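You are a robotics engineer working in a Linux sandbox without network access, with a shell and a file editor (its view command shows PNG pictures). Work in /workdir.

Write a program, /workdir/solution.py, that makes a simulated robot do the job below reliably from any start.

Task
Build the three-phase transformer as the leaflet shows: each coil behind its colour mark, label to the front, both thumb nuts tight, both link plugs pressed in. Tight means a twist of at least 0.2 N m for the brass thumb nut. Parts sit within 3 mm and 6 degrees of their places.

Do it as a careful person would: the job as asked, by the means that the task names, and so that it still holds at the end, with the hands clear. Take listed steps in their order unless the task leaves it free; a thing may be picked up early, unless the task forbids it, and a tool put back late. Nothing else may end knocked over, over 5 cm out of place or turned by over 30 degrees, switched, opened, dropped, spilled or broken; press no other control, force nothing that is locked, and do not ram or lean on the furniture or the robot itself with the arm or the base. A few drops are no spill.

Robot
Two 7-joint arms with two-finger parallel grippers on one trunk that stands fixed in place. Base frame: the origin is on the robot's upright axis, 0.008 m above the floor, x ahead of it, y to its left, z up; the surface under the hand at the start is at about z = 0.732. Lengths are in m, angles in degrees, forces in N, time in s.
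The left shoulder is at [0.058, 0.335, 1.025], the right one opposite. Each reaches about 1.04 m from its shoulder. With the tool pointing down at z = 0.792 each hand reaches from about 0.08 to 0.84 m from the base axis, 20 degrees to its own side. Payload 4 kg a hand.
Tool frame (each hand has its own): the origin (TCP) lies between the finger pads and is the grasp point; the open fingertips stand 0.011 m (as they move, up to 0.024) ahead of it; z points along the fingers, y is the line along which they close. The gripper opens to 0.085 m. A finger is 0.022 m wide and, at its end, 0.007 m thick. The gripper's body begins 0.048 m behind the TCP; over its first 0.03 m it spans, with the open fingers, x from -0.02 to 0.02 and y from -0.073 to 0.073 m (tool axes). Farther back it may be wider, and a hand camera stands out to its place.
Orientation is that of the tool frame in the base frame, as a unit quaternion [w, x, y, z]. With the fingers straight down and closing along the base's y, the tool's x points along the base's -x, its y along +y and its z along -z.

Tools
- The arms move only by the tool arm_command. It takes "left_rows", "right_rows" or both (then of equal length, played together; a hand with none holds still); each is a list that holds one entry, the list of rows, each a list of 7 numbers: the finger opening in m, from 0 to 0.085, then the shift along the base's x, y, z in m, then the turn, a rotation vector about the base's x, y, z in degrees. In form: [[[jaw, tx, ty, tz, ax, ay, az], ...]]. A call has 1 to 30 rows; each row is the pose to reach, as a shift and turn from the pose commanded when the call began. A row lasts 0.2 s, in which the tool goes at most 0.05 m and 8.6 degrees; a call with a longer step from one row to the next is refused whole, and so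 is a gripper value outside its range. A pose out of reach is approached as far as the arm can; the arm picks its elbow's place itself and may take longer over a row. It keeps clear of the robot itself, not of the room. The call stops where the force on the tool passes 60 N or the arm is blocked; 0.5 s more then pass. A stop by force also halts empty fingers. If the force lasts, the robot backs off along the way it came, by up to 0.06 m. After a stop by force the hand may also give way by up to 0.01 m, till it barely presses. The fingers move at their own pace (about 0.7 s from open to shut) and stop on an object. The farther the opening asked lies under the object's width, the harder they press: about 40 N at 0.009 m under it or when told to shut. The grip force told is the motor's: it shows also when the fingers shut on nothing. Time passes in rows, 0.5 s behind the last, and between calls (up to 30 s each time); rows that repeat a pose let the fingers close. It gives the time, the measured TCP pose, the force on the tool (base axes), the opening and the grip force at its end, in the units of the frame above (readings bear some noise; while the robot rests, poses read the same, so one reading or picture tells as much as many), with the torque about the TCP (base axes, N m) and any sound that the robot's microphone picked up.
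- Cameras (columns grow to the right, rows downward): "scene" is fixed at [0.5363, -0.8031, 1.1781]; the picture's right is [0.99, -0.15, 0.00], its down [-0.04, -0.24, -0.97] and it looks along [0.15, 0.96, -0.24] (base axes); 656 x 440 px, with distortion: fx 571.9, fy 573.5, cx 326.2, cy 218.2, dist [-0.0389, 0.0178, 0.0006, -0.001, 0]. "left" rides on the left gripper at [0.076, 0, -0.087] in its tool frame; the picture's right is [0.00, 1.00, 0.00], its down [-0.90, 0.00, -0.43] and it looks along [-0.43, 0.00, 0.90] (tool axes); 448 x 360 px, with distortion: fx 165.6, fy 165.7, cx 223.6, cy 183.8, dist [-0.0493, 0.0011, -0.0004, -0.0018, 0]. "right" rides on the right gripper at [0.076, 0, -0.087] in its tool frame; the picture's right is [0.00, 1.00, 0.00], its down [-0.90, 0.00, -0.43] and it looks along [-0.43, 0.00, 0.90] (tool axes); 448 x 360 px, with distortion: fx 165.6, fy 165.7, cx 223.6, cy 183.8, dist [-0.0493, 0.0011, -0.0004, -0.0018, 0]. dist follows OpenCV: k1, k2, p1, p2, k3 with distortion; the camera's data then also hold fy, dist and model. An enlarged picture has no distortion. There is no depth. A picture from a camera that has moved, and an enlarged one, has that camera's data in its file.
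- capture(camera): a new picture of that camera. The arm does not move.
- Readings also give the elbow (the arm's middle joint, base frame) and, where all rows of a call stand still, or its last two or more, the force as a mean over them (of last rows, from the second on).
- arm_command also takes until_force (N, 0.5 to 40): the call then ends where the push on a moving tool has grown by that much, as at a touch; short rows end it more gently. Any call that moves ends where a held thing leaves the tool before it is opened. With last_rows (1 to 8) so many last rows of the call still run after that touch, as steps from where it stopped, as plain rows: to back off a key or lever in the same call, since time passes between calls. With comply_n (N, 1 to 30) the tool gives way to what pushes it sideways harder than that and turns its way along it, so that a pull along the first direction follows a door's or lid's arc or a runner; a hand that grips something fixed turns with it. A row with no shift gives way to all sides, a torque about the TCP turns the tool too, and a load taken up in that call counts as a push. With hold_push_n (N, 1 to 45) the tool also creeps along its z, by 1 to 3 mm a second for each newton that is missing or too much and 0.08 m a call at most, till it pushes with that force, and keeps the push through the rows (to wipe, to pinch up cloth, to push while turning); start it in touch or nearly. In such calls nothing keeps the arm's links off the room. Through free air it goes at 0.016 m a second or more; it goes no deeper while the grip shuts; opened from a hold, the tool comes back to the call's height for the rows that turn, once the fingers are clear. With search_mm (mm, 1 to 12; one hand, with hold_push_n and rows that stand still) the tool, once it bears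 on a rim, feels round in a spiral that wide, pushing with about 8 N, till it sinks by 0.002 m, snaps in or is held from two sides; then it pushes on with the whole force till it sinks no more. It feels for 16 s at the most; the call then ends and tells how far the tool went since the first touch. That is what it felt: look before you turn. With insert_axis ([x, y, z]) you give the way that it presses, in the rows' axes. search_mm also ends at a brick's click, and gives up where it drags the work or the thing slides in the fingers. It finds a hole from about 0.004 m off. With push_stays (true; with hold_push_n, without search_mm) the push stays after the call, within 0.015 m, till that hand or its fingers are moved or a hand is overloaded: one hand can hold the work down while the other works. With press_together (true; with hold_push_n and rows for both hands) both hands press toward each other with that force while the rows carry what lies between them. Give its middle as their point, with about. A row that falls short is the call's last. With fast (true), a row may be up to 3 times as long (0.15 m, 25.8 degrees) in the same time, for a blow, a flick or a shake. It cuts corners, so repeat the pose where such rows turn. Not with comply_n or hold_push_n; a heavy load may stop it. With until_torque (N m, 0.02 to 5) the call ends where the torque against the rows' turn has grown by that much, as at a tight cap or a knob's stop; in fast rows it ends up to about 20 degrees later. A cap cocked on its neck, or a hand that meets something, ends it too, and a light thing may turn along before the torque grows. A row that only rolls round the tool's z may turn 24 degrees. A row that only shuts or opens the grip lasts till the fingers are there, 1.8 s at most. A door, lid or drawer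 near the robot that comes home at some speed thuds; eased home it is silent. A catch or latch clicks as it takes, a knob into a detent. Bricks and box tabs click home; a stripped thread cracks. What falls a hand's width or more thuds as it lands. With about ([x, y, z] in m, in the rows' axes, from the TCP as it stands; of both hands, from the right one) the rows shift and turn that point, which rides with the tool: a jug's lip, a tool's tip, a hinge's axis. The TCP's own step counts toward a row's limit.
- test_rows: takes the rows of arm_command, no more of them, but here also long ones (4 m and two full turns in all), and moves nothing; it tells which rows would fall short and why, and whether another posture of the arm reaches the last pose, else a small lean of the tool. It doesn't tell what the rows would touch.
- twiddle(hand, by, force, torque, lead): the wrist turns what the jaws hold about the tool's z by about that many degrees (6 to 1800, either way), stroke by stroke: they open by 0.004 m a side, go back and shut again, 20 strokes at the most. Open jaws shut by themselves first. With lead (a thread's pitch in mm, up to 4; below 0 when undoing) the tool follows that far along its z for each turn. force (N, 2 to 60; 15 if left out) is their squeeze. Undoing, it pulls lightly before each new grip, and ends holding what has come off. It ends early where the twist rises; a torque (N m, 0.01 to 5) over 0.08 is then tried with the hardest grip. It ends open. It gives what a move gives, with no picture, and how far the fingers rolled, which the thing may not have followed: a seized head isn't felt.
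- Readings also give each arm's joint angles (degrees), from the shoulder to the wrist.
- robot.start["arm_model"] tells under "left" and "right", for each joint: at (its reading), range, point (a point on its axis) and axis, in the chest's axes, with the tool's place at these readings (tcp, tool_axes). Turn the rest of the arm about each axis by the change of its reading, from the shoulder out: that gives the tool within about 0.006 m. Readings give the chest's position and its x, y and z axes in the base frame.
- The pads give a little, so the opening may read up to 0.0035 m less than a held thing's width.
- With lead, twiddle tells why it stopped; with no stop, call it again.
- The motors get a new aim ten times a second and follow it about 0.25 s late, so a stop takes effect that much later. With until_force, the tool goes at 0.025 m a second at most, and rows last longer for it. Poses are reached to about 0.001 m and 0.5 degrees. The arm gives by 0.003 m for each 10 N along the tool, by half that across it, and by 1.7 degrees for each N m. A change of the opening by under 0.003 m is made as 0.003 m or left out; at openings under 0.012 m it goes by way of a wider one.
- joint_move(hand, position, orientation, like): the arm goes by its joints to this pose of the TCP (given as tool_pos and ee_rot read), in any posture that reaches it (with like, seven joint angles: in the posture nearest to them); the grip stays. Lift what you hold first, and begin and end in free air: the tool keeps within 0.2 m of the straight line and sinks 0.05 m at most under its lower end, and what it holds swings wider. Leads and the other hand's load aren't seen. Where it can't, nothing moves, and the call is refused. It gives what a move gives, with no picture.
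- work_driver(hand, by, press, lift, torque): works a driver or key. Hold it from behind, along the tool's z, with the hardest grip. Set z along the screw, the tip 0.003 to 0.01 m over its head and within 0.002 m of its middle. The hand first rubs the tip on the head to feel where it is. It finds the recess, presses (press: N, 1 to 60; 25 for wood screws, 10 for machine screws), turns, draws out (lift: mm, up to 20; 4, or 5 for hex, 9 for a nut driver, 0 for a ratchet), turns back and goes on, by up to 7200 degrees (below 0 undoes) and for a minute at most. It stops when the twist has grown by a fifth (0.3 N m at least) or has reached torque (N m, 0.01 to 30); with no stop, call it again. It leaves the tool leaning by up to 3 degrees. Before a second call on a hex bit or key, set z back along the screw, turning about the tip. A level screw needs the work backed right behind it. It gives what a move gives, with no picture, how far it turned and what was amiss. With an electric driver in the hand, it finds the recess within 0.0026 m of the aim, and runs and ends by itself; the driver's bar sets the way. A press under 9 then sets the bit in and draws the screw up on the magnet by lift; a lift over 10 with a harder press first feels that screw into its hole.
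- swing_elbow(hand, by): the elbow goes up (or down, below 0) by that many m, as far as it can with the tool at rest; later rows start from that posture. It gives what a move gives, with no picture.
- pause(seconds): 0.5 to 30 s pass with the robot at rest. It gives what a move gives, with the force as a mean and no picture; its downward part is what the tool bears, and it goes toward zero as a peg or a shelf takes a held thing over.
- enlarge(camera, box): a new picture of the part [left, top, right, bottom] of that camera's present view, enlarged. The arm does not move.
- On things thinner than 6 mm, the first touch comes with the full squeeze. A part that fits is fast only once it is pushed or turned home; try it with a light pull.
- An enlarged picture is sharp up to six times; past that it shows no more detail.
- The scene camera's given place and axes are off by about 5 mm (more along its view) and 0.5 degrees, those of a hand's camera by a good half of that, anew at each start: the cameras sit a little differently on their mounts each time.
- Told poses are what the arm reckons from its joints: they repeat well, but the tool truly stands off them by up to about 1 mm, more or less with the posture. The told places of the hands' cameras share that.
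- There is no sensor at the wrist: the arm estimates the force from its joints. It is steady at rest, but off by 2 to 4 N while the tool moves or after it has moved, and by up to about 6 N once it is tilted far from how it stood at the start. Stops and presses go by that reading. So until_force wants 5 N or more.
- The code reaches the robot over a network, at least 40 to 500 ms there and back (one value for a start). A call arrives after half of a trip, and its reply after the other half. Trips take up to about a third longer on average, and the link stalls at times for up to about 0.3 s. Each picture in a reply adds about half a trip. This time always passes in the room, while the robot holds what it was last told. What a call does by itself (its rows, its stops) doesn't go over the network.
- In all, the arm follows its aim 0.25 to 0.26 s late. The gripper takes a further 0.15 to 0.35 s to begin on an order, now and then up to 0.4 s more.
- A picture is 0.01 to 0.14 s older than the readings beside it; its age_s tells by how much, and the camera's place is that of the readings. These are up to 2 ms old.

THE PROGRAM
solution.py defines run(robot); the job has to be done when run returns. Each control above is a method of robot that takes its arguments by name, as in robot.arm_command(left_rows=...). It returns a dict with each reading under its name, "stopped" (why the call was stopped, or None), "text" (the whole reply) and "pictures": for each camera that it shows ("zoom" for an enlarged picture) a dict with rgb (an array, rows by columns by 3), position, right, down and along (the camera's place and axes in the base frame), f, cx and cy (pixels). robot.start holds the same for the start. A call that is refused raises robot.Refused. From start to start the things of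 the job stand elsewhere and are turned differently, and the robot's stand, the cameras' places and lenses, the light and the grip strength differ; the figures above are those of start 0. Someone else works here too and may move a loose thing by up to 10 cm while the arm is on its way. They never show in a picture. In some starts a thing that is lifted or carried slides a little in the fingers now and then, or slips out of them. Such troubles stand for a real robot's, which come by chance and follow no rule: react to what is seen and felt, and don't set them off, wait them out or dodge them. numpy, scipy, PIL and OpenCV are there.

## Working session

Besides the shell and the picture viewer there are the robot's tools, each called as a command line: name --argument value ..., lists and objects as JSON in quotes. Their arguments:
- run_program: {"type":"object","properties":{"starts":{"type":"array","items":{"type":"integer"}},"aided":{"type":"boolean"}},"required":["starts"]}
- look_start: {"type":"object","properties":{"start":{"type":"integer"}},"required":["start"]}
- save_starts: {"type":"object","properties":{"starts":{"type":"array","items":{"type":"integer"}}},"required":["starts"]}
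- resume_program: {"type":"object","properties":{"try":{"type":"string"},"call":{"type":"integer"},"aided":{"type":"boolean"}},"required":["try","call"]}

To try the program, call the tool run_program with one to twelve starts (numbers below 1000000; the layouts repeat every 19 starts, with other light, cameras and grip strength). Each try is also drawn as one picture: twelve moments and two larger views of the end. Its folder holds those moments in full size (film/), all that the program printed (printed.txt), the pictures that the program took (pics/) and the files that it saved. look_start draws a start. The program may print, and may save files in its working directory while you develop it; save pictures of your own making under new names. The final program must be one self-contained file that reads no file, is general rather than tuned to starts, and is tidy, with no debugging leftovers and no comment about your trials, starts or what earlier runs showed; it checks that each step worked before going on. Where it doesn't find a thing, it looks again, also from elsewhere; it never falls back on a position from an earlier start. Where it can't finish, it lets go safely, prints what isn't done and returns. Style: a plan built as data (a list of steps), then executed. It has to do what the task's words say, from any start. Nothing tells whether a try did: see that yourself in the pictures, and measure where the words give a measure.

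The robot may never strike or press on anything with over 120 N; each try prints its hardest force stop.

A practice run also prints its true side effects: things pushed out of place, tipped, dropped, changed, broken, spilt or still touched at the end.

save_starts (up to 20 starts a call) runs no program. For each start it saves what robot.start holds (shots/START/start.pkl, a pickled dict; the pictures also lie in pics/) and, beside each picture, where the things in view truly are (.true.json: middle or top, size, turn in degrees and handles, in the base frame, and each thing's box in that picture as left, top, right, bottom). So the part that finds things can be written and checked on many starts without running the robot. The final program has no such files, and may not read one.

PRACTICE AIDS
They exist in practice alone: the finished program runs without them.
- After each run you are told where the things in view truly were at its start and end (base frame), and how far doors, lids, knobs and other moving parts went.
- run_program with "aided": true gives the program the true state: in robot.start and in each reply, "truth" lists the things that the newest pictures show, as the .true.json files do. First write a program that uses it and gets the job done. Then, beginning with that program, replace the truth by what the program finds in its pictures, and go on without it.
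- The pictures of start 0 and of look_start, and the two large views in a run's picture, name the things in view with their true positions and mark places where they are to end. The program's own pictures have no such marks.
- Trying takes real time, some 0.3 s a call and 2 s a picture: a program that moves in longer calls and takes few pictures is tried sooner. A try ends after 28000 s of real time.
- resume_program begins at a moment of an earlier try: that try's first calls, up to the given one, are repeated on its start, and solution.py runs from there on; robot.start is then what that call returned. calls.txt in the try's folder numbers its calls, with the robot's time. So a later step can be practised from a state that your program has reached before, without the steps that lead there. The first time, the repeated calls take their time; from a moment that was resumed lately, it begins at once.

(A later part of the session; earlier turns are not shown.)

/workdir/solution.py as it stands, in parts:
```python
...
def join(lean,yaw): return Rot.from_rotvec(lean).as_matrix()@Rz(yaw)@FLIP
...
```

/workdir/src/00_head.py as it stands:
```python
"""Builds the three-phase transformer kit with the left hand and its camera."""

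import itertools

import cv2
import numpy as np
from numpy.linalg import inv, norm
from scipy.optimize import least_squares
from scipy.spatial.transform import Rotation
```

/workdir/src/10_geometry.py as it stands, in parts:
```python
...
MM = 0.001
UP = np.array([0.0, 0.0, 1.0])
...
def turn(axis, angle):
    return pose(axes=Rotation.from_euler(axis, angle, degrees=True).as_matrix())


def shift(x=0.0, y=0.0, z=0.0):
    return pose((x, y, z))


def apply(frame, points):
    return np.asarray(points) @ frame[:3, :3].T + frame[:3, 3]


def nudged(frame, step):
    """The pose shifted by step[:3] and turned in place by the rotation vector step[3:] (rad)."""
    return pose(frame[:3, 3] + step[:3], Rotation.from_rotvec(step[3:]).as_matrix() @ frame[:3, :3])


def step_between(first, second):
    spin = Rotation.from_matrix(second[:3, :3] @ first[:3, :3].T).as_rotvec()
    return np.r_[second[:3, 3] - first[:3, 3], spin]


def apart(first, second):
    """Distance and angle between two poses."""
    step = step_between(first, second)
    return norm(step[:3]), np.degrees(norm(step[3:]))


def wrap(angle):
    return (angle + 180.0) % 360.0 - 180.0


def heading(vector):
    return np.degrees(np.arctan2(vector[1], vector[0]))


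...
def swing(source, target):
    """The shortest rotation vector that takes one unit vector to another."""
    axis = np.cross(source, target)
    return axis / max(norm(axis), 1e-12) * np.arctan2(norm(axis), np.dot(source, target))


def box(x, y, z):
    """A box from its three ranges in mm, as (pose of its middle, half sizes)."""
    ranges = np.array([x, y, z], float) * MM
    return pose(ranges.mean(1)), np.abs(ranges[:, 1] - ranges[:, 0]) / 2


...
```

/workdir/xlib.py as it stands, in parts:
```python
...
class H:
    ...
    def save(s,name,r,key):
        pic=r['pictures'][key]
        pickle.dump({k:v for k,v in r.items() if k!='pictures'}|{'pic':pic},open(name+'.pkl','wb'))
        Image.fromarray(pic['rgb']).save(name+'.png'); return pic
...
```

View /workdir/tmp/a.png

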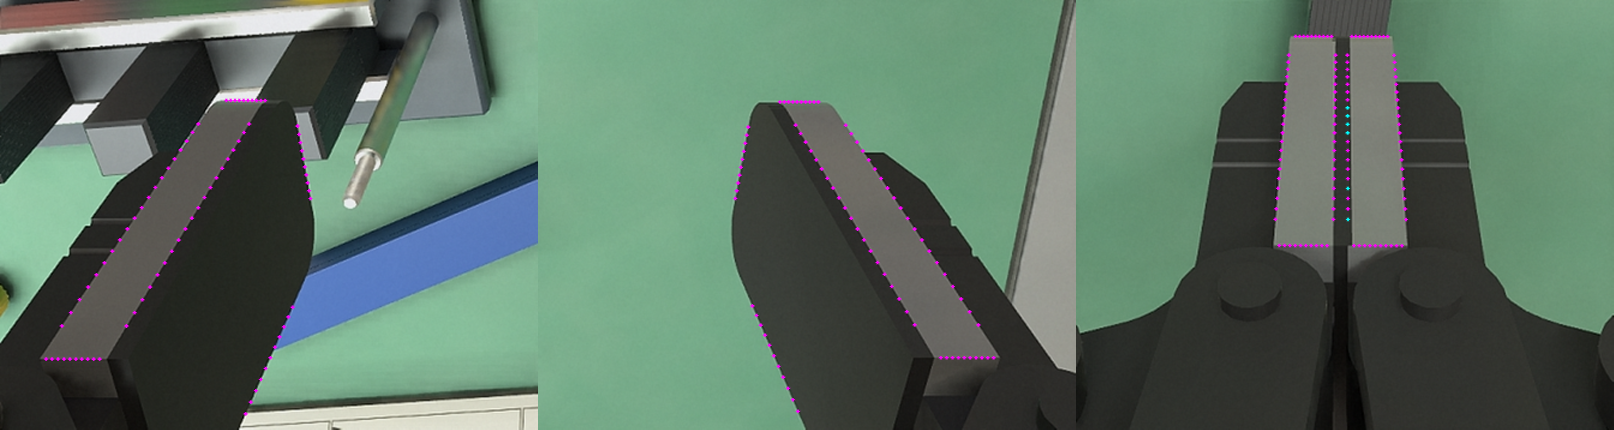

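```bash
cd /workdir; cat > src/30_arm.py <<'E'
# ---------------------------------------------------------------------------
# The arm
# ---------------------------------------------------------------------------

OPEN = 0.085
POINTING_DOWN = turn("x", 180)


class Setback(Exception):
    """A step went wrong in a way that a new attempt may mend."""


def fingertip(opening):
    """How far the fingertips stand ahead of the TCP at this opening."""
    return np.sqrt(0.0572 ** 2 - (opening / 2 - 0.0051) ** 2) - 0.0326


def gripper(opening):
    """The hand as boxes in the tool frame; the two pads come first."""
    gap, tip = opening / 2 / MM, fingertip(opening) / MM

    def link(side, start, end, breadth):
        start, end = np.array([0, side * start[0], start[1]]), np.array([0, side * end[0], end[1]])
        frame = pose((start + end) / 2 * MM) @ turn("x", heading((end - start)[1:]))
        return frame, np.array([breadth, norm(end - start) / 2 + 6, 6.5]) * MM

    boxes = [box((-11, 11), (side * gap, side * (gap + 6.5)), (tip - 38, tip)) for side in (-1, 1)]
    for side in (-1, 1):
        boxes += [
            box((-8.5, 8.5), (side * (gap + 6), side * (gap + 13)), (tip - 44, tip - 6)),
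            link(side, (gap + 7, tip - 45), (13, -77), 19),
            link(side, (gap + 24, tip - 50), (56 + np.sqrt(gap), tip - 87 - gap / 4), 14.5),
        ]
    return boxes + [
        box((-15, 15), (-26, 26), (-70, -47)),
        box((-15, 15), (-56, 56), (-100, -66)),
        box((-38, 38), (-38, 38), (-200, -100)),
        box((-54, -30), (-17, 17), (-118, -82)),
        box((38, 77), (-46, 46), (-162, -137)),
        box((62, 98), (-14, 14), (-115, -81)),
    ]


def lean_and_yaw(frame):
    """A tool pose's lean from straight down (rotation vector) and the heading of its x axis."""
    lean = swing(-UP, frame[:3, 2])
    return lean, heading(Rotation.from_rotvec(-lean).apply(frame[:3, 0]))


def tool_pose(position, yaw, lean=np.zeros(3)):
    return pose(position, Rotation.from_rotvec(lean).as_matrix()) @ turn("z", yaw) @ POINTING_DOWN


class Arm:
    """One arm: its readings, what it can reach, and moves to absolute poses."""

    def __init__(self, robot, side):
        self.robot, self.side, self.reading = robot, side, robot.start
        model = robot.start["arm_model"][side]
        joints = np.array(model["point"])
        self.shoulder = joints[1] + robot.start["chest position"]
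        self.upper_arm = norm(joints[3] - joints[1])
        self.forearm = norm(joints[5] - joints[3])
        self.hand = norm(model["tcp"] - joints[5])
        self.aim, self.jaw = self.pose, OPEN

    def read(self, name):
        return np.array(self.reading[f"{self.side}_{name}"])

    @property
    def pose(self):
        w, x, y, z = self.read("ee_rot")
        return pose(self.read("tool_pos"), Rotation.from_quat([x, y, z, w]).as_matrix())

    @property
    def force(self):
        return self.read("contact_force")

    @property
    def opening(self):
        return max(float(self.read("grip_width")), 0.0)

    def bearing(self, point):
        return heading(point - self.shoulder)

    def reaches(self, frame, spare=0.008):
        """Whether elbow and wrist can bend as this tool pose needs."""
        span = frame[:3, 3] - self.hand * frame[:3, 2] - self.shoulder
        length = norm(span)
        if not 0.26 + spare < length < self.upper_arm + self.forearm - spare:
            return False
        along = span / length
        above = UP - along * along[2]
        cosine = (length ** 2 + self.forearm ** 2 - self.upper_arm ** 2) / (2 * length * self.forearm)
        forearm = cosine * along - np.sqrt(1 - cosine ** 2) * above / norm(above)
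        return forearm @ frame[:3, 2] > np.cos(np.radians(112))

    def within_reach(self, frame, pivot=None):
        """The pose, leant about the pivot just enough for the arm to reach it."""
        pivot = frame[:3, 3] if pivot is None else pivot
        hinge = pose(pivot) @ turn("z", self.bearing(pivot))
        for angle in sorted(range(-60, 40, 2), key=abs):
            leant = hinge @ turn("y", angle) @ inv(hinge) @ frame
            if self.reaches(leant):
                return leant
        return frame

    def route(self, stops, pace):
        """Row poses through the stops; the tool rolls the way that the wrist has room for."""
        joints = self.read("joint angles")
        roll, here, rows = -(joints[4] + joints[6]), self.aim, []
        for stop in stops:
            (lean, yaw), (next_lean, next_yaw) = lean_and_yaw(here), lean_and_yaw(stop)
            start, end = here[:3, 3], stop[:3, 3]
            yaw = self.bearing(start) + roll + wrap(yaw - self.bearing(start) - roll)
            roll = yaw + wrap(next_yaw - yaw) - self.bearing(end)
            if abs(roll) > 185 and abs(wrap(next_yaw - yaw)) > 20:
                roll = wrap(roll)
            spin = self.bearing(end) + roll - yaw
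            sweep = abs(spin) + np.degrees(norm(next_lean - lean))
            count = int(max(norm(end - start) / pace, sweep / 8)) + 1
            for part in np.arange(1, count + 1) / count:
                rows.append(tool_pose(start + part * (end - start), yaw + part * spin,
                                      lean + part * (next_lean - lean)))
            here = stop
        return rows

    def rows(self, frames):
        steps = [step_between(self.aim, frame) for frame in frames]
        rows = [np.r_[self.jaw, step[:3], np.degrees(step[3:])].tolist() for step in steps]
        return {f"{self.side}_rows": [rows]}

    def play(self, frames, **options):
        """Runs row poses; returns why they ended early, or None."""
        for first in range(0, len(frames), 21):
            batch = frames[first:first + 21]
            self.reading = self.robot.arm_command(**self.rows(batch), **options)
            short = any("out of reach" in name for name in self.reading)
            if self.reading["stopped"] or short:
                self.aim = self.pose
                return self.reading["stopped"] or "out of reach"
            self.aim = batch[-1]
        return None

    def move(self, *stops, pace=0.04):
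        """Moves through free air and comes to rest."""
        frames = self.route(stops, pace)
        stopped = self.play(frames + frames[-1:])
        if stopped:
            raise Setback(f"a move ended early ({stopped})")
        distance, angle = apart(self.aim, self.pose)
        trust = 1.0 if distance > 1.2 * MM or angle > 0.5 else 0.4
        self.aim = nudged(self.aim, trust * step_between(self.aim, self.pose))

    def feel(self, goal, force, pace=0.004):
        """Moves toward the goal until the push has grown by this force; returns why it stopped."""
        return self.play(self.route([goal], pace), until_force=force)

    def grip(self, opening):
        self.jaw = float(np.clip(opening, 0, OPEN))
        self.play([self.aim] * 3)
E
cat > tmp/view0.py <<'E'
class View:
    def __init__(self, eye, picture):
        self.rgb, self.focus = picture["rgb"], picture["f"]
        self.centre = np.array([picture["cx"], picture["cy"]]) - 0.5
        self.told = camera_pose(picture)
def camera_pose(picture):
    axes = np.column_stack([picture[name] for name in ("right", "down", "along")])
    return pose(picture["position"], Rotation.from_matrix(axes).as_matrix())
import pickle
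def run(robot):
    R=Arm(robot,'right'); L=Arm(robot,'left')
    p=np.array([0.36,-0.5,1.05]); R.move(tool_pose(p,R.bearing(p)+wrap(lean_and_yaw(R.pose)[1]-R.bearing(R.pose[:3,3]))))
    print(R.read('joint angles'))
    lens=robot.start['pictures']['left']; mount=inv(L.pose)@camera_pose(lens)
    data=[]; truth={}
    def snap(tag,bx):
        r=robot.enlarge(camera='left',box=[int(b) for b in bx]); 
        for t in r['truth']: truth[(t['name'],tuple(t['centre']))]=t
        data.append(dict(tag=tag,pic=r['pictures']['zoom'],tool=L.pose,opening=L.opening,truth=r['truth']))
    def at(tag,P,rad):
        q=apply(inv(L.pose@mount),P); uv=np.array([lens['cx'],lens['cy']])+lens['f']*q[:2]/q[2]; h=max(lens['f']*rad/q[2],30)
        snap(tag,np.clip(np.r_[uv-[h*1.25,h],uv+[h*1.25,h]],0,[448,360]*2))
    def over(P,height,side=0):
        b=L.bearing(P); f=tool_pose(P+UP*height,b)@shift(-0.076,side,0.087)
        L.move(L.within_reach(f,P))
    for x,y in [(.5,.6),(.5,.3),(.5,0),(.74,0),(.76,.3),(.74,.6)]:
        over(np.array([x,y,0.74]),0.40); snap('survey',[94,0,354,208])
    z=[t for t in truth.values() if t['name']=='transformer base'][0]; B=pose([*z['centre'][:2],z['foot_top_z'][0]])@turn('z',z['yaw'])
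    for t in truth.values():
        if any(w in t['name'] for w in ('leaflet','holder','rack')): print(t['name'],np.round(apply(inv(B),t['centre']),3),t['size'],t['yaw']-z['yaw'])
    C=apply(B,[0,0,0.05])
    for yaw,pitch in [(180,0),(90,0),(0,0),(-60,0),(-45,25),(90,-25)]:
        f=pose(C)@turn('z',z['yaw']+yaw)@turn('y',pitch)@POINTING_DOWN@shift(-0.02,0,-0.17)
        L.move(L.within_reach(f,C)); at('base',C,0.115); print(L.read('joint angles'))
    todo=sorted([t for t in truth.values() if any(w in t['name'] for w in ['red coil','green coil','yellow coil','yoke','clamp bar','thumb','link'])],key=lambda t:L.bearing(np.array(t['centre'])))
    for t in todo:
        P=np.array([*t['centre'][:2],B[2,3]])
        for s in (0.055,-0.055):
            over(P,0.27,s); at(t['name'],np.array(t['centre']),max(t['size'])/2+0.035)
    pickle.dump(data,open('data.pkl','wb'))
E
cat src/00_head.py src/10_geometry.py src/30_arm.py tmp/view0.py > solution.py
```

```text
(no output)
```

run_program --starts '[0,5,10,11,15,18]' --aided true

```text
start 0: the program crashed; ended at 4 s after 1 calls; force stops 0; side effects: none; picture: runs/007_start0/film.png
truly, at the start (base frame, m): yellow coil middle [0.697, 0.554, 0.758], turned -66.0 degrees; green coil middle [0.857, 0.495, 0.758], turned -74.0 degrees; red coil middle [0.524, 0.407, 0.758], turned -92.0 degrees; iron yoke middle [0.635, 0.615, 0.744], turned 14.0 degrees; clamp bar middle [0.696, 0.732, 0.74], turned -168.0 degrees; brass thumb nut middle [0.834, 0.241, 0.74], turned -91.0 degrees; link plug middle [0.714, 0.174, 0.747], turned 113.0 degrees; brass thumb nut middle [0.796, 0.143, 0.74], turned -116.0 degrees; link plug middle [0.744, 0.187, 0.759], turned -78.0 degrees; green terminal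 block middle [0.709, 0.064, 0.747], turned -72.0 degrees; green practice plug middle [0.189, 0.733, 0.739], turned 12.0 degrees; orange plug-in relay middle [0.723, 0.0, 0.753], turned -84.0 degrees
truly, at the end (base frame, m): yellow coil middle [0.697, 0.554, 0.758], turned -66.0 degrees; green coil middle [0.857, 0.495, 0.758], turned -74.0 degrees; red coil middle [0.524, 0.407, 0.758], turned -92.0 degrees; iron yoke middle [0.635, 0.615, 0.744], turned 14.0 degrees; clamp bar middle [0.696, 0.732, 0.74], turned -168.0 degrees; brass thumb nut middle [0.834, 0.241, 0.74], turned -91.0 degrees; link plug middle [0.714, 0.174, 0.747], turned 113.0 degrees; brass thumb nut middle [0.796, 0.143, 0.74], turned -116.0 degrees; link plug middle [0.744, 0.187, 0.759], turned -78.0 degrees; green practice plug middle [0.189, 0.733, 0.739], turned 12.0 degrees
Traceback (most recent call last):
  File "solution.py", line 287, in run
    p=np.array([0.36,-0.5,1.05]); R.move(tool_pose(p,R.bearing(p)+wrap(lean_and_yaw(R.pose)[1]-R.bearing(R.pose[:3,3]))))
                                  ~~~~~~^^^^^^^^^^^^^^^^^^^^^^^^^^^^^^^^^^^^^^^^^^^^^^^^^^^^^^^^^^^^^^^^^^^^^^^^^^^^^^^^^
  File "solution.py", line 264, in move
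    raise Setback(f"a move ended early ({stopped})")
<run_path>.Setback: a move ended early (out of reach)

start 5: the program crashed; ended at 4 s after 1 calls; force stops 0; side effects: none; picture: runs/007_start5/film.png
truly, at the start (base frame, m): yellow coil middle [0.648, 0.367, 0.772], turned -102.0 degrees; green coil middle [0.764, 0.365, 0.772], turned -118.0 degrees; red coil middle [0.421, 0.316, 0.772], turned -52.0 degrees; iron yoke middle [0.788, 0.461, 0.758], turned -152.0 degrees; clamp bar middle [0.712, 0.201, 0.754], turned -92.0 degrees; brass thumb nut middle [0.686, 0.057, 0.754], turned -96.0 degrees; link plug middle [0.529, -0.013, 0.773], turned -92.0 degrees; brass thumb nut middle [0.684, -0.012, 0.754], turned -98.0 degrees; link plug middle [0.606, -0.008, 0.759], turned 54.0 degrees; green terminal block middle [0.515, -0.125, 0.761], turned -86.0 degrees; orange plug-in relay middle [0.512, -0.191, 0.767], turned -98.0 degrees; orange terminal block middle [0.587, -0.128, 0.761], turned -99.0 degrees; blue plug-in relay middle [0.51, -0.255, 0.767], turned -84.0 degrees; blue plug-in relay middle [0.584, -0.194, 0.767], turned -87.0 degrees; transformer base middle [0.587, 0.17, 0.814], turned -92.0 degrees; fuse cartridge middle [0.66, -0.133, 0.771], turned -92.0 degrees
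truly, at the end (base frame, m): yellow coil middle [0.648, 0.367, 0.772], turned -102.0 degrees; green coil middle [0.764, 0.365, 0.772], turned -118.0 degrees; red coil middle [0.421, 0.316, 0.772], turned -52.0 degrees; iron yoke middle [0.788, 0.461, 0.758], turned -152.0 degrees; clamp bar middle [0.712, 0.201, 0.754], turned -92.0 degrees; brass thumb nut middle [0.686, 0.057, 0.754], turned -96.0 degrees; link plug middle [0.529, -0.013, 0.773], turned -92.0 degrees; brass thumb nut middle [0.684, -0.012, 0.754], turned -98.0 degrees; link plug middle [0.606, -0.008, 0.759], turned 54.0 degrees; orange plug-in relay middle [0.512, -0.191, 0.767], turned -98.0 degrees; blue plug-in relay middle [0.51, -0.255, 0.767], turned -84.0 degrees; green terminal block middle [0.515, -0.125, 0.761], turned -86.0 degrees; blue plug-in relay middle [0.584, -0.194, 0.767], turned -87.0 degrees; orange plug-in relay middle [0.582, -0.258, 0.767], turned -102.0 degrees; orange terminal block middle [0.587, -0.128, 0.761], turned -99.0 degrees; fuse cartridge middle [0.661, -0.197, 0.771], turned -92.0 degrees
Traceback (most recent call last):
  File "solution.py", line 287, in run
    p=np.array([0.36,-0.5,1.05]); R.move(tool_pose(p,R.bearing(p)+wrap(lean_and_yaw(R.pose)[1]-R.bearing(R.pose[:3,3]))))
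                                  ~~~~~~^^^^^^^^^^^^^^^^^^^^^^^^^^^^^^^^^^^^^^^^^^^^^^^^^^^^^^^^^^^^^^^^^^^^^^^^^^^^^^^^^
  File "solution.py", line 264, in move
    raise Setback(f"a move ended early ({stopped})")
<run_path>.Setback: a move ended early (out of reach)

start 10: the program crashed; ended at 3 s after 1 calls; force stops 0; side effects: none; picture: runs/007_start10/film.png
truly, at the start (base frame, m): yellow coil middle [0.76, 0.231, 0.776], turned -94.0 degrees; green coil middle [0.843, 0.172, 0.776], turned -106.0 degrees; red coil middle [0.522, 0.184, 0.776], turned -102.0 degrees; iron yoke middle [0.508, 0.043, 0.762], turned 113.0 degrees; clamp bar middle [0.834, 0.011, 0.757], turned -120.0 degrees; brass thumb nut middle [0.714, -0.1, 0.758], turned 178.0 degrees; link plug middle [0.589, -0.093, 0.776], turned -104.0 degrees; brass thumb nut middle [0.753, -0.148, 0.758], turned -76.0 degrees; link plug middle [0.672, -0.115, 0.758], turned -100.0 degrees; orange plug-in relay middle [0.536, -0.264, 0.77], turned -110.0 degrees; green terminal block middle [0.552, -0.2, 0.765], turned -98.0 degrees; blue plug-in relay middle [0.521, -0.327, 0.77], turned -96.0 degrees; blue plug-in relay middle [0.606, -0.282, 0.77], turned -99.0 degrees; orange terminal block middle [0.622, -0.218, 0.765], turned -111.0 degrees; orange plug-in relay middle [0.591, -0.344, 0.77], turned -114.0 degrees; fuse cartridge middle [0.692, -0.237, 0.775], turned -104.0 degrees
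truly, at the end (base frame, m): yellow coil middle [0.76, 0.231, 0.776], turned -94.0 degrees; green coil middle [0.843, 0.172, 0.776], turned -106.0 degrees; red coil middle [0.522, 0.184, 0.776], turned -102.0 degrees; iron yoke middle [0.508, 0.043, 0.762], turned 113.0 degrees; clamp bar middle [0.834, 0.011, 0.757], turned -120.0 degrees; brass thumb nut middle [0.714, -0.1, 0.758], turned 178.0 degrees; link plug middle [0.589, -0.093, 0.776], turned -104.0 degrees; brass thumb nut middle [0.753, -0.148, 0.758], turned -76.0 degrees; link plug middle [0.672, -0.115, 0.758], turned -100.0 degrees; orange plug-in relay middle [0.536, -0.264, 0.77], turned -110.0 degrees; blue plug-in relay middle [0.521, -0.327, 0.77], turned -96.0 degrees; green terminal block middle [0.552, -0.2, 0.765], turned -98.0 degrees; blue plug-in relay middle [0.606, -0.282, 0.77], turned -99.0 degrees; orange plug-in relay middle [0.591, -0.344, 0.77], turned -114.0 degrees; orange terminal block middle [0.622, -0.218, 0.765], turned -111.0 degrees; fuse cartridge middle [0.662, -0.361, 0.775], turned -104.0 degrees
Traceback (most recent call last):
  File "solution.py", line 287, in run
    p=np.array([0.36,-0.5,1.05]); R.move(tool_pose(p,R.bearing(p)+wrap(lean_and_yaw(R.pose)[1]-R.bearing(R.pose[:3,3]))))
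                                  ~~~~~~^^^^^^^^^^^^^^^^^^^^^^^^^^^^^^^^^^^^^^^^^^^^^^^^^^^^^^^^^^^^^^^^^^^^^^^^^^^^^^^^^
  File "solution.py", line 264, in move
    raise Setback(f"a move ended early ({stopped})")
<run_path>.Setback: a move ended early (out of reach)

start 11: the program crashed; ended at 4 s after 1 calls; force stops 0; side effects: none; picture: runs/007_start11/film.png
truly, at the start (base frame, m): yellow coil middle [0.561, 0.621, 0.759], turned -79.0 degrees; green coil middle [0.675, 0.613, 0.759], turned 135.0 degrees; red coil middle [0.374, 0.526, 0.759], turned -81.0 degrees; iron yoke middle [0.482, 0.761, 0.745], turned 158.0 degrees; clamp bar middle [0.723, 0.367, 0.74], turned -93.0 degrees; brass thumb nut middle [0.667, 0.257, 0.741], turned -171.0 degrees; link plug middle [0.587, 0.218, 0.747], turned -78.0 degrees; brass thumb nut middle [0.767, 0.223, 0.741], turned -48.0 degrees; link plug middle [0.611, 0.216, 0.759], turned -78.0 degrees; transformer base middle [0.573, 0.398, 0.8], turned -78.0 degrees; orange plug-in relay middle [0.589, 0.029, 0.753], turned -84.0 degrees; green terminal block middle [0.575, 0.094, 0.748], turned -72.0 degrees; blue plug-in relay middle [0.602, -0.034, 0.753], turned -70.0 degrees; blue plug-in relay middle [0.659, 0.044, 0.753], turned -73.0 degrees; orange terminal block middle [0.646, 0.108, 0.748], turned -85.0 degrees; orange plug-in relay middle [0.672, -0.019, 0.753], turned -88.0 degrees
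truly, at the end (base frame, m): yellow coil middle [0.561, 0.621, 0.759], turned -79.0 degrees; green coil middle [0.675, 0.613, 0.759], turned 135.0 degrees; red coil middle [0.374, 0.526, 0.759], turned -81.0 degrees; iron yoke middle [0.482, 0.761, 0.745], turned 158.0 degrees; clamp bar middle [0.723, 0.367, 0.74], turned -93.0 degrees; link plug middle [0.587, 0.218, 0.747], turned -78.0 degrees; brass thumb nut middle [0.767, 0.223, 0.741], turned -48.0 degrees; link plug middle [0.611, 0.216, 0.759], turned -78.0 degrees; transformer base middle [0.573, 0.398, 0.8], turned -78.0 degrees; blue plug-in relay middle [0.602, -0.034, 0.753], turned -70.0 degrees; orange plug-in relay middle [0.589, 0.029, 0.753], turned -84.0 degrees
Traceback (most recent call last):
  File "solution.py", line 287, in run
    p=np.array([0.36,-0.5,1.05]); R.move(tool_pose(p,R.bearing(p)+wrap(lean_and_yaw(R.pose)[1]-R.bearing(R.pose[:3,3]))))
                                  ~~~~~~^^^^^^^^^^^^^^^^^^^^^^^^^^^^^^^^^^^^^^^^^^^^^^^^^^^^^^^^^^^^^^^^^^^^^^^^^^^^^^^^^
  File "solution.py", line 264, in move
    raise Setback(f"a move ended early ({stopped})")
<run_path>.Setback: a move ended early (out of reach)

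start 15: the program ran to its end; ended at 76 s after 61 calls; force stops 0; side effects: none; picture: runs/007_start15/film.png
truly, at the start (base frame, m): yellow coil middle [0.642, 0.484, 0.764], turned -72.0 degrees; green coil middle [0.782, 0.437, 0.764], turned -77.0 degrees; red coil middle [0.546, 0.469, 0.764], turned -20.0 degrees; iron yoke middle [0.443, 0.37, 0.75], turned 65.0 degrees; clamp bar middle [0.768, 0.227, 0.745], turned 85.0 degrees; brass thumb nut middle [0.674, 0.04, 0.746], turned 133.0 degrees; link plug middle [0.471, 0.104, 0.744], turned 26.0 degrees; brass thumb nut middle [0.757, 0.072, 0.746], turned -89.0 degrees; link plug middle [0.615, 0.063, 0.764], turned -89.0 degrees; transformer base middle [0.613, 0.248, 0.805], turned -89.0 degrees; blue plug-in relay middle [0.558, -0.181, 0.758], turned -81.0 degrees
truly, at the end (base frame, m): yellow coil middle [0.642, 0.484, 0.764], turned -72.0 degrees; green coil middle [0.782, 0.437, 0.764], turned -77.0 degrees; red coil middle [0.546, 0.469, 0.764], turned -20.0 degrees; iron yoke middle [0.443, 0.37, 0.75], turned 65.0 degrees; clamp bar middle [0.768, 0.227, 0.745], turned 85.0 degrees; brass thumb nut middle [0.674, 0.04, 0.746], turned 133.0 degrees; link plug middle [0.471, 0.104, 0.744], turned 26.0 degrees; brass thumb nut middle [0.757, 0.072, 0.746], turned -89.0 degrees; link plug middle [0.615, 0.063, 0.764], turned -89.0 degrees; transformer base middle [0.613, 0.248, 0.805], turned -89.0 degrees; green practice plug middle [0.18, 0.708, 0.744], turned 1.0 degrees
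[  18.7    6.8   54.9  101.2   -5.8   74.7 -151.7]
leaflet [0.003 0.349 0.133] [0.42, 0.193, 0.265] 0.0
[ 26.8  40.3  32.3  68.8 -20.8  76.4 -86.8]
[15.4 35.2 11.8 73.9 -6.9 71.6 -4.4]
[  1.   38.  -10.3  69.3   6.9  73.3  77.9]
[ -4.5  42.5 -24.6  63.8  16.9  77.1 131. ]
[ 19.9  29.7 -10.   91.3  34.9  57.3  86.9]
[ 26.   15.7  14.5 118.3   5.   22.  -18. ]

start 18: the program crashed; ended at 4 s after 1 calls; force stops 0; side effects: none; picture: runs/007_start18/film.png
truly, at the start (base frame, m): yellow coil middle [0.561, 0.427, 0.775], turned -95.0 degrees; green coil middle [0.742, 0.39, 0.775], turned -74.0 degrees; red coil middle [0.407, 0.281, 0.775], turned -84.0 degrees; iron yoke middle [0.682, 0.266, 0.761], turned 95.0 degrees; clamp bar middle [0.754, 0.228, 0.756], turned -79.0 degrees; brass thumb nut middle [0.625, 0.012, 0.757], turned -82.0 degrees; link plug middle [0.501, 0.028, 0.758], turned -87.0 degrees; brass thumb nut middle [0.697, 0.03, 0.757], turned -104.0 degrees; link plug middle [0.575, 0.038, 0.775], turned -85.0 degrees; transformer base middle [0.56, 0.222, 0.816], turned -85.0 degrees; green terminal block middle [0.525, -0.079, 0.764], turned -79.0 degrees; orange plug-in relay middle [0.53, -0.145, 0.769], turned -91.0 degrees; orange terminal block middle [0.596, -0.073, 0.764], turned -92.0 degrees; blue plug-in relay middle [0.536, -0.209, 0.769], turned -77.0 degrees; blue plug-in relay middle [0.602, -0.139, 0.769], turned -80.0 degrees; orange plug-in relay middle [0.607, -0.203, 0.769], turned -95.0 degrees
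truly, at the end (base frame, m): yellow coil middle [0.561, 0.427, 0.775], turned -95.0 degrees; green coil middle [0.742, 0.39, 0.775], turned -74.0 degrees; red coil middle [0.407, 0.281, 0.775], turned -84.0 degrees; iron yoke middle [0.682, 0.266, 0.761], turned 95.0 degrees; clamp bar middle [0.754, 0.228, 0.756], turned -79.0 degrees; brass thumb nut middle [0.625, 0.012, 0.757], turned -82.0 degrees; link plug middle [0.501, 0.028, 0.758], turned -87.0 degrees; brass thumb nut middle [0.697, 0.03, 0.757], turned -104.0 degrees; link plug middle [0.575, 0.038, 0.775], turned -85.0 degrees; transformer base middle [0.56, 0.222, 0.816], turned -85.0 degrees; orange plug-in relay middle [0.53, -0.145, 0.769], turned -91.0 degrees; blue plug-in relay middle [0.536, -0.209, 0.769], turned -77.0 degrees; green terminal block middle [0.525, -0.079, 0.764], turned -79.0 degrees; blue plug-in relay middle [0.602, -0.139, 0.769], turned -80.0 degrees; orange plug-in relay middle [0.607, -0.203, 0.769], turned -95.0 degrees; orange terminal block middle [0.596, -0.073, 0.764], turned -92.0 degrees
Traceback (most recent call last):
  File "solution.py", line 287, in run
    p=np.array([0.36,-0.5,1.05]); R.move(tool_pose(p,R.bearing(p)+wrap(lean_and_yaw(R.pose)[1]-R.bearing(R.pose[:3,3]))))
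                                  ~~~~~~^^^^^^^^^^^^^^^^^^^^^^^^^^^^^^^^^^^^^^^^^^^^^^^^^^^^^^^^^^^^^^^^^^^^^^^^^^^^^^^^^
  File "solution.py", line 264, in move
    raise Setback(f"a move ended early ({stopped})")
<run_path>.Setback: a move ended early (out of reach)
```

```bash
cd /workdir; python3 - <<'E'
s=open('src/30_arm.py').read()
s=s.replace('''        self.aim, self.jaw = self.pose, OPEN
''','''        self.roll_sign = -np.sign(model["axis"][6] @ (model["tcp"] - joints[5]))
        self.aim, self.jaw = self.pose, OPEN
''')
s=s.replace("roll, here, rows = -(joints[4] + joints[6]), self.aim, []","roll, here, rows = self.roll_sign * (joints[4] + joints[6]), self.aim, []")
s=s.replace('''            short = any("out of reach" in name for name in self.reading)
            if self.reading["stopped"] or short:
                self.aim = self.pose
                return self.reading["stopped"] or "out of reach"
''','''            short = "".join(str(why) for name, why in self.reading.items() if "out of reach" in name)
            if self.reading["stopped"] or short:
                self.aim = self.pose
                return self.reading["stopped"] or f"out of reach: {short}"
''')
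open('src/30_arm.py','w').write(s)
E
cat src/00_head.py src/10_geometry.py src/30_arm.py tmp/view0.py > solution.py
```

```text
(no output)
```

run_program --starts '[10]' --aided true

```text
start 10: the program ran to its end; ended at 82 s after 62 calls; force stops 0; side effects: none; picture: runs/008_start10/film.png
truly, at the start (base frame, m): yellow coil middle [0.76, 0.231, 0.776], turned -94.0 degrees; green coil middle [0.843, 0.172, 0.776], turned -106.0 degrees; red coil middle [0.522, 0.184, 0.776], turned -102.0 degrees; iron yoke middle [0.508, 0.043, 0.762], turned 113.0 degrees; clamp bar middle [0.834, 0.011, 0.757], turned -120.0 degrees; brass thumb nut middle [0.714, -0.1, 0.758], turned 178.0 degrees; link plug middle [0.589, -0.093, 0.776], turned -104.0 degrees; brass thumb nut middle [0.753, -0.148, 0.758], turned -76.0 degrees; link plug middle [0.672, -0.115, 0.758], turned -100.0 degrees; orange plug-in relay middle [0.536, -0.264, 0.77], turned -110.0 degrees; green terminal block middle [0.552, -0.2, 0.765], turned -98.0 degrees; blue plug-in relay middle [0.521, -0.327, 0.77], turned -96.0 degrees; blue plug-in relay middle [0.606, -0.282, 0.77], turned -99.0 degrees; orange terminal block middle [0.622, -0.218, 0.765], turned -111.0 degrees; orange plug-in relay middle [0.591, -0.344, 0.77], turned -114.0 degrees; fuse cartridge middle [0.692, -0.237, 0.775], turned -104.0 degrees
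truly, at the end (base frame, m): yellow coil middle [0.76, 0.231, 0.776], turned -94.0 degrees; green coil middle [0.843, 0.172, 0.776], turned -106.0 degrees; red coil middle [0.522, 0.184, 0.776], turned -102.0 degrees; iron yoke middle [0.508, 0.043, 0.762], turned 113.0 degrees; clamp bar middle [0.834, 0.011, 0.757], turned -120.0 degrees; brass thumb nut middle [0.714, -0.1, 0.758], turned 178.0 degrees; link plug middle [0.589, -0.093, 0.776], turned -104.0 degrees; brass thumb nut middle [0.753, -0.148, 0.758], turned -76.0 degrees; link plug middle [0.672, -0.115, 0.758], turned -100.0 degrees; transformer base middle [0.682, 0.075, 0.817], turned -104.0 degrees; blue plug-in relay middle [0.521, -0.327, 0.77], turned -96.0 degrees; orange plug-in relay middle [0.591, -0.344, 0.77], turned -114.0 degrees; orange plug-in relay middle [0.536, -0.264, 0.77], turned -110.0 degrees; leaflet middle [1.02, 0.028, 0.883], turned -103.0 degrees; blue plug-in relay middle [0.606, -0.282, 0.77], turned -99.0 degrees; fuse cartridge middle [0.662, -0.361, 0.775], turned -104.0 degrees
[-73.8  10.3 -51.4  98.6   8.2  75.  155.8]
[  19.7   61.9  -27.3   20.6   24.2   99.6 -105.2]
[ 12.6  57.5 -39.6  34.8  32.9  93.9 -20.1]
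[ 12.4  62.7 -48.9  24.9  42.7  99.8  73. ]
[ 12.9  64.2 -55.2  23.2  49.3  99.7 131.7]
[ 16.7  49.2 -45.7  64.8  59.1  78.8  85.9]
[  6.   30.9 -30.2  95.1  35.8  38.2 -40.1]
```

run_program --starts '[0,5,11,18]' --aided true

```text
start 0: the program ran to its end; ended at 72 s after 61 calls; force stops 0; side effects: none; picture: runs/009_start0/film.png
truly, at the start (base frame, m): yellow coil middle [0.697, 0.554, 0.758], turned -66.0 degrees; green coil middle [0.857, 0.495, 0.758], turned -74.0 degrees; red coil middle [0.524, 0.407, 0.758], turned -92.0 degrees; iron yoke middle [0.635, 0.615, 0.744], turned 14.0 degrees; clamp bar middle [0.696, 0.732, 0.74], turned -168.0 degrees; brass thumb nut middle [0.834, 0.241, 0.74], turned -91.0 degrees; link plug middle [0.714, 0.174, 0.747], turned 113.0 degrees; brass thumb nut middle [0.796, 0.143, 0.74], turned -116.0 degrees; link plug middle [0.744, 0.187, 0.759], turned -78.0 degrees; green terminal block middle [0.709, 0.064, 0.747], turned -72.0 degrees; green practice plug middle [0.189, 0.733, 0.739], turned 12.0 degrees; orange plug-in relay middle [0.723, 0.0, 0.753], turned -84.0 degrees
truly, at the end (base frame, m): yellow coil middle [0.697, 0.554, 0.758], turned -66.0 degrees; green coil middle [0.857, 0.495, 0.758], turned -74.0 degrees; red coil middle [0.524, 0.407, 0.758], turned -92.0 degrees; iron yoke middle [0.635, 0.615, 0.744], turned 14.0 degrees; clamp bar middle [0.696, 0.732, 0.74], turned -168.0 degrees; brass thumb nut middle [0.834, 0.241, 0.74], turned -91.0 degrees; link plug middle [0.714, 0.174, 0.747], turned 113.0 degrees; brass thumb nut middle [0.796, 0.143, 0.74], turned -116.0 degrees; link plug middle [0.744, 0.187, 0.759], turned -78.0 degrees; transformer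 base middle [0.706, 0.368, 0.8], turned -78.0 degrees; green practice plug middle [0.189, 0.733, 0.739], turned 12.0 degrees
[  6.    6.   40.2 100.7  -3.9  74.7 134.9]
leaflet [-0.037  0.343  0.133] [0.42, 0.193, 0.265] 0.0
[  -2.5   53.3   -2.3   39.6    1.7   87.2 -100.9]
[-10.4  50.1 -19.9  48.5  15.3  83.4 -16.6]
[-16.   55.9 -36.4  41.3  29.4  89.   71.1]
[-14.4  60.5 -43.1  32.6  36.5  94.1 130.6]
[ -5.4  44.2 -34.1  72.5  50.9  70.6  84.8]
[ -7.3  26.7 -11.6 102.   22.8  29.2 -31.7]

start 5: the program ran to its end; ended at 84 s after 61 calls; force stops 0; side effects: none; picture: runs/009_start5/film.png
truly, at the start (base frame, m): yellow coil middle [0.648, 0.367, 0.772], turned -102.0 degrees; green coil middle [0.764, 0.365, 0.772], turned -118.0 degrees; red coil middle [0.421, 0.316, 0.772], turned -52.0 degrees; iron yoke middle [0.788, 0.461, 0.758], turned -152.0 degrees; clamp bar middle [0.712, 0.201, 0.754], turned -92.0 degrees; brass thumb nut middle [0.686, 0.057, 0.754], turned -96.0 degrees; link plug middle [0.529, -0.013, 0.773], turned -92.0 degrees; brass thumb nut middle [0.684, -0.012, 0.754], turned -98.0 degrees; link plug middle [0.606, -0.008, 0.759], turned 54.0 degrees; green terminal block middle [0.515, -0.125, 0.761], turned -86.0 degrees; orange plug-in relay middle [0.512, -0.191, 0.767], turned -98.0 degrees; orange terminal block middle [0.587, -0.128, 0.761], turned -99.0 degrees; blue plug-in relay middle [0.51, -0.255, 0.767], turned -84.0 degrees; blue plug-in relay middle [0.584, -0.194, 0.767], turned -87.0 degrees; transformer base middle [0.587, 0.17, 0.814], turned -92.0 degrees; fuse cartridge middle [0.66, -0.133, 0.771], turned -92.0 degrees
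truly, at the end (base frame, m): yellow coil middle [0.648, 0.367, 0.772], turned -102.0 degrees; green coil middle [0.764, 0.365, 0.772], turned -118.0 degrees; red coil middle [0.421, 0.316, 0.772], turned -52.0 degrees; iron yoke middle [0.788, 0.461, 0.758], turned -152.0 degrees; clamp bar middle [0.712, 0.201, 0.754], turned -92.0 degrees; brass thumb nut middle [0.686, 0.057, 0.754], turned -96.0 degrees; link plug middle [0.529, -0.013, 0.773], turned -92.0 degrees; brass thumb nut middle [0.684, -0.012, 0.754], turned -98.0 degrees; link plug middle [0.606, -0.008, 0.759], turned 54.0 degrees; transformer base middle [0.587, 0.17, 0.814], turned -92.0 degrees; blue plug-in relay middle [0.51, -0.255, 0.767], turned -84.0 degrees; orange plug-in relay middle [0.582, -0.258, 0.767], turned -102.0 degrees; orange plug-in relay middle [0.512, -0.191, 0.767], turned -98.0 degrees
[ -4.3   5.7  28.5 100.4  -2.8  74.8 139.1]
leaflet [0.052 0.327 0.133] [0.42, 0.193, 0.265] -3.0
[ 30.8  37.9  22.8  69.2 -14.   75.5 -97. ]
[ 18.   33.7   1.1  74.6  -0.5  71.8 -14.7]
[  4.1  37.1 -20.1  71.1  12.7  73.8  67.9]
[ -0.7  42.5 -33.8  65.5  22.8  78.2 121.7]
[ 22.4  31.9 -21.3  87.9  40.1  65.3  78. ]
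[ 30.2  14.7   5.1 117.2  19.2  26.3 -39.2]

start 11: the program ran to its end; ended at 79 s after 61 calls; force stops 0; side effects: none; picture: runs/009_start11/film.png
truly, at the start (base frame, m): yellow coil middle [0.561, 0.621, 0.759], turned -79.0 degrees; green coil middle [0.675, 0.613, 0.759], turned 135.0 degrees; red coil middle [0.374, 0.526, 0.759], turned -81.0 degrees; iron yoke middle [0.482, 0.761, 0.745], turned 158.0 degrees; clamp bar middle [0.723, 0.367, 0.74], turned -93.0 degrees; brass thumb nut middle [0.667, 0.257, 0.741], turned -171.0 degrees; link plug middle [0.587, 0.218, 0.747], turned -78.0 degrees; brass thumb nut middle [0.767, 0.223, 0.741], turned -48.0 degrees; link plug middle [0.611, 0.216, 0.759], turned -78.0 degrees; transformer base middle [0.573, 0.398, 0.8], turned -78.0 degrees; orange plug-in relay middle [0.589, 0.029, 0.753], turned -84.0 degrees; green terminal block middle [0.575, 0.094, 0.748], turned -72.0 degrees; blue plug-in relay middle [0.602, -0.034, 0.753], turned -70.0 degrees; blue plug-in relay middle [0.659, 0.044, 0.753], turned -73.0 degrees; orange terminal block middle [0.646, 0.108, 0.748], turned -85.0 degrees; orange plug-in relay middle [0.672, -0.019, 0.753], turned -88.0 degrees
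truly, at the end (base frame, m): yellow coil middle [0.561, 0.621, 0.759], turned -79.0 degrees; green coil middle [0.675, 0.613, 0.759], turned 135.0 degrees; red coil middle [0.374, 0.526, 0.759], turned -81.0 degrees; iron yoke middle [0.482, 0.761, 0.745], turned 158.0 degrees; clamp bar middle [0.723, 0.367, 0.74], turned -93.0 degrees; brass thumb nut middle [0.667, 0.257, 0.741], turned -171.0 degrees; link plug middle [0.587, 0.218, 0.747], turned -78.0 degrees; brass thumb nut middle [0.767, 0.223, 0.741], turned -48.0 degrees; link plug middle [0.611, 0.216, 0.759], turned -78.0 degrees; green practice plug middle [0.059, 0.765, 0.739], turned 12.0 degrees; transformer base middle [0.573, 0.398, 0.8], turned -78.0 degrees
[  2.2   5.8  35.8 100.7  -3.5  74.6 137.8]
leaflet [-0.008  0.34   0.133] [0.42, 0.193, 0.265] -2.0
[ -3.3  32.6   3.3  79.3  -1.7  68.1 -95.4]
[-19.4  31.3 -19.3  83.6  10.8  66.7 -13.3]
[-32.5  38.3 -40.9  79.   25.6  71.8  67.7]
[-35.2  45.1 -53.5  74.2  35.8  77.7 120.9]
[-17.5  29.7 -42.8 101.9  52.7  61.4  73.5]
[-22.2  12.5 -20.6 125.1  24.9  19.5 -30.8]

start 18: the program ran to its end; ended at 75 s after 61 calls; force stops 0; side effects: none; picture: runs/009_start18/film.png
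truly, at the start (base frame, m): yellow coil middle [0.561, 0.427, 0.775], turned -95.0 degrees; green coil middle [0.742, 0.39, 0.775], turned -74.0 degrees; red coil middle [0.407, 0.281, 0.775], turned -84.0 degrees; iron yoke middle [0.682, 0.266, 0.761], turned 95.0 degrees; clamp bar middle [0.754, 0.228, 0.756], turned -79.0 degrees; brass thumb nut middle [0.625, 0.012, 0.757], turned -82.0 degrees; link plug middle [0.501, 0.028, 0.758], turned -87.0 degrees; brass thumb nut middle [0.697, 0.03, 0.757], turned -104.0 degrees; link plug middle [0.575, 0.038, 0.775], turned -85.0 degrees; transformer base middle [0.56, 0.222, 0.816], turned -85.0 degrees; green terminal block middle [0.525, -0.079, 0.764], turned -79.0 degrees; orange plug-in relay middle [0.53, -0.145, 0.769], turned -91.0 degrees; orange terminal block middle [0.596, -0.073, 0.764], turned -92.0 degrees; blue plug-in relay middle [0.536, -0.209, 0.769], turned -77.0 degrees; blue plug-in relay middle [0.602, -0.139, 0.769], turned -80.0 degrees; orange plug-in relay middle [0.607, -0.203, 0.769], turned -95.0 degrees
truly, at the end (base frame, m): yellow coil middle [0.561, 0.427, 0.775], turned -95.0 degrees; green coil middle [0.742, 0.39, 0.775], turned -74.0 degrees; red coil middle [0.407, 0.281, 0.775], turned -84.0 degrees; iron yoke middle [0.682, 0.266, 0.761], turned 95.0 degrees; clamp bar middle [0.754, 0.228, 0.756], turned -79.0 degrees; brass thumb nut middle [0.625, 0.012, 0.757], turned -82.0 degrees; link plug middle [0.501, 0.028, 0.758], turned -87.0 degrees; brass thumb nut middle [0.697, 0.03, 0.757], turned -104.0 degrees; link plug middle [0.575, 0.038, 0.775], turned -85.0 degrees; transformer base middle [0.56, 0.222, 0.816], turned -85.0 degrees; blue plug-in relay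 middle [0.536, -0.209, 0.769], turned -77.0 degrees
[ -1.1   5.4  31.8 100.8  -2.8  74.4 139.6]
leaflet [-0.017  0.344  0.132] [0.42, 0.193, 0.265] 0.0
[ 30.1  32.9  26.9  78.3 -14.8  72.3 -97.4]
[ 16.2  28.3   5.3  83.6  -2.4  68.1 -15.7]
[  0.4  31.1 -15.9  80.2   9.   69.6  67.7]
[ -6.4  36.3 -30.4  75.   18.2  73.5 120.8]
[ 20.3  27.6 -18.7  93.8  37.8  64.   74.7]
[ 29.8  10.2   6.9 122.6  23.   26.6 -46.9]
```

```bash
cd /workdir; python3 - <<'E'
import pickle,glob,numpy as np
from PIL import Image
rows=[]
for f in sorted(glob.glob('runs/*/data.pkl')):
    D=pickle.load(open(f,'rb')); print(f,len(D))
    lp=[d for d in D if d['tag']=='link plug']
    def off(d):
        p=d['pic']; best=9
        for t in d['truth']:
            if t['name']=='link plug' and t['tilt']>5 and 'box' in t: b=t['box']; best=np.hypot((b[0]+b[2])/2-224,(b[1]+b[3])/2-180)/1000
        return best
    rows.append(np.vstack([D[4]['pic']['rgb'],min(lp,key=off)['pic']['rgb']]))
Image.fromarray(np.hstack(rows)).resize((2000,533),Image.LANCZOS).save('tmp/a.png')
E
```

```text
runs/007_start15/data.pkl 30
runs/008_start10/data.pkl 30
runs/009_start0/data.pkl 30
runs/009_start11/data.pkl 30
runs/009_start18/data.pkl 30
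runs/009_start5/data.pkl 30
```

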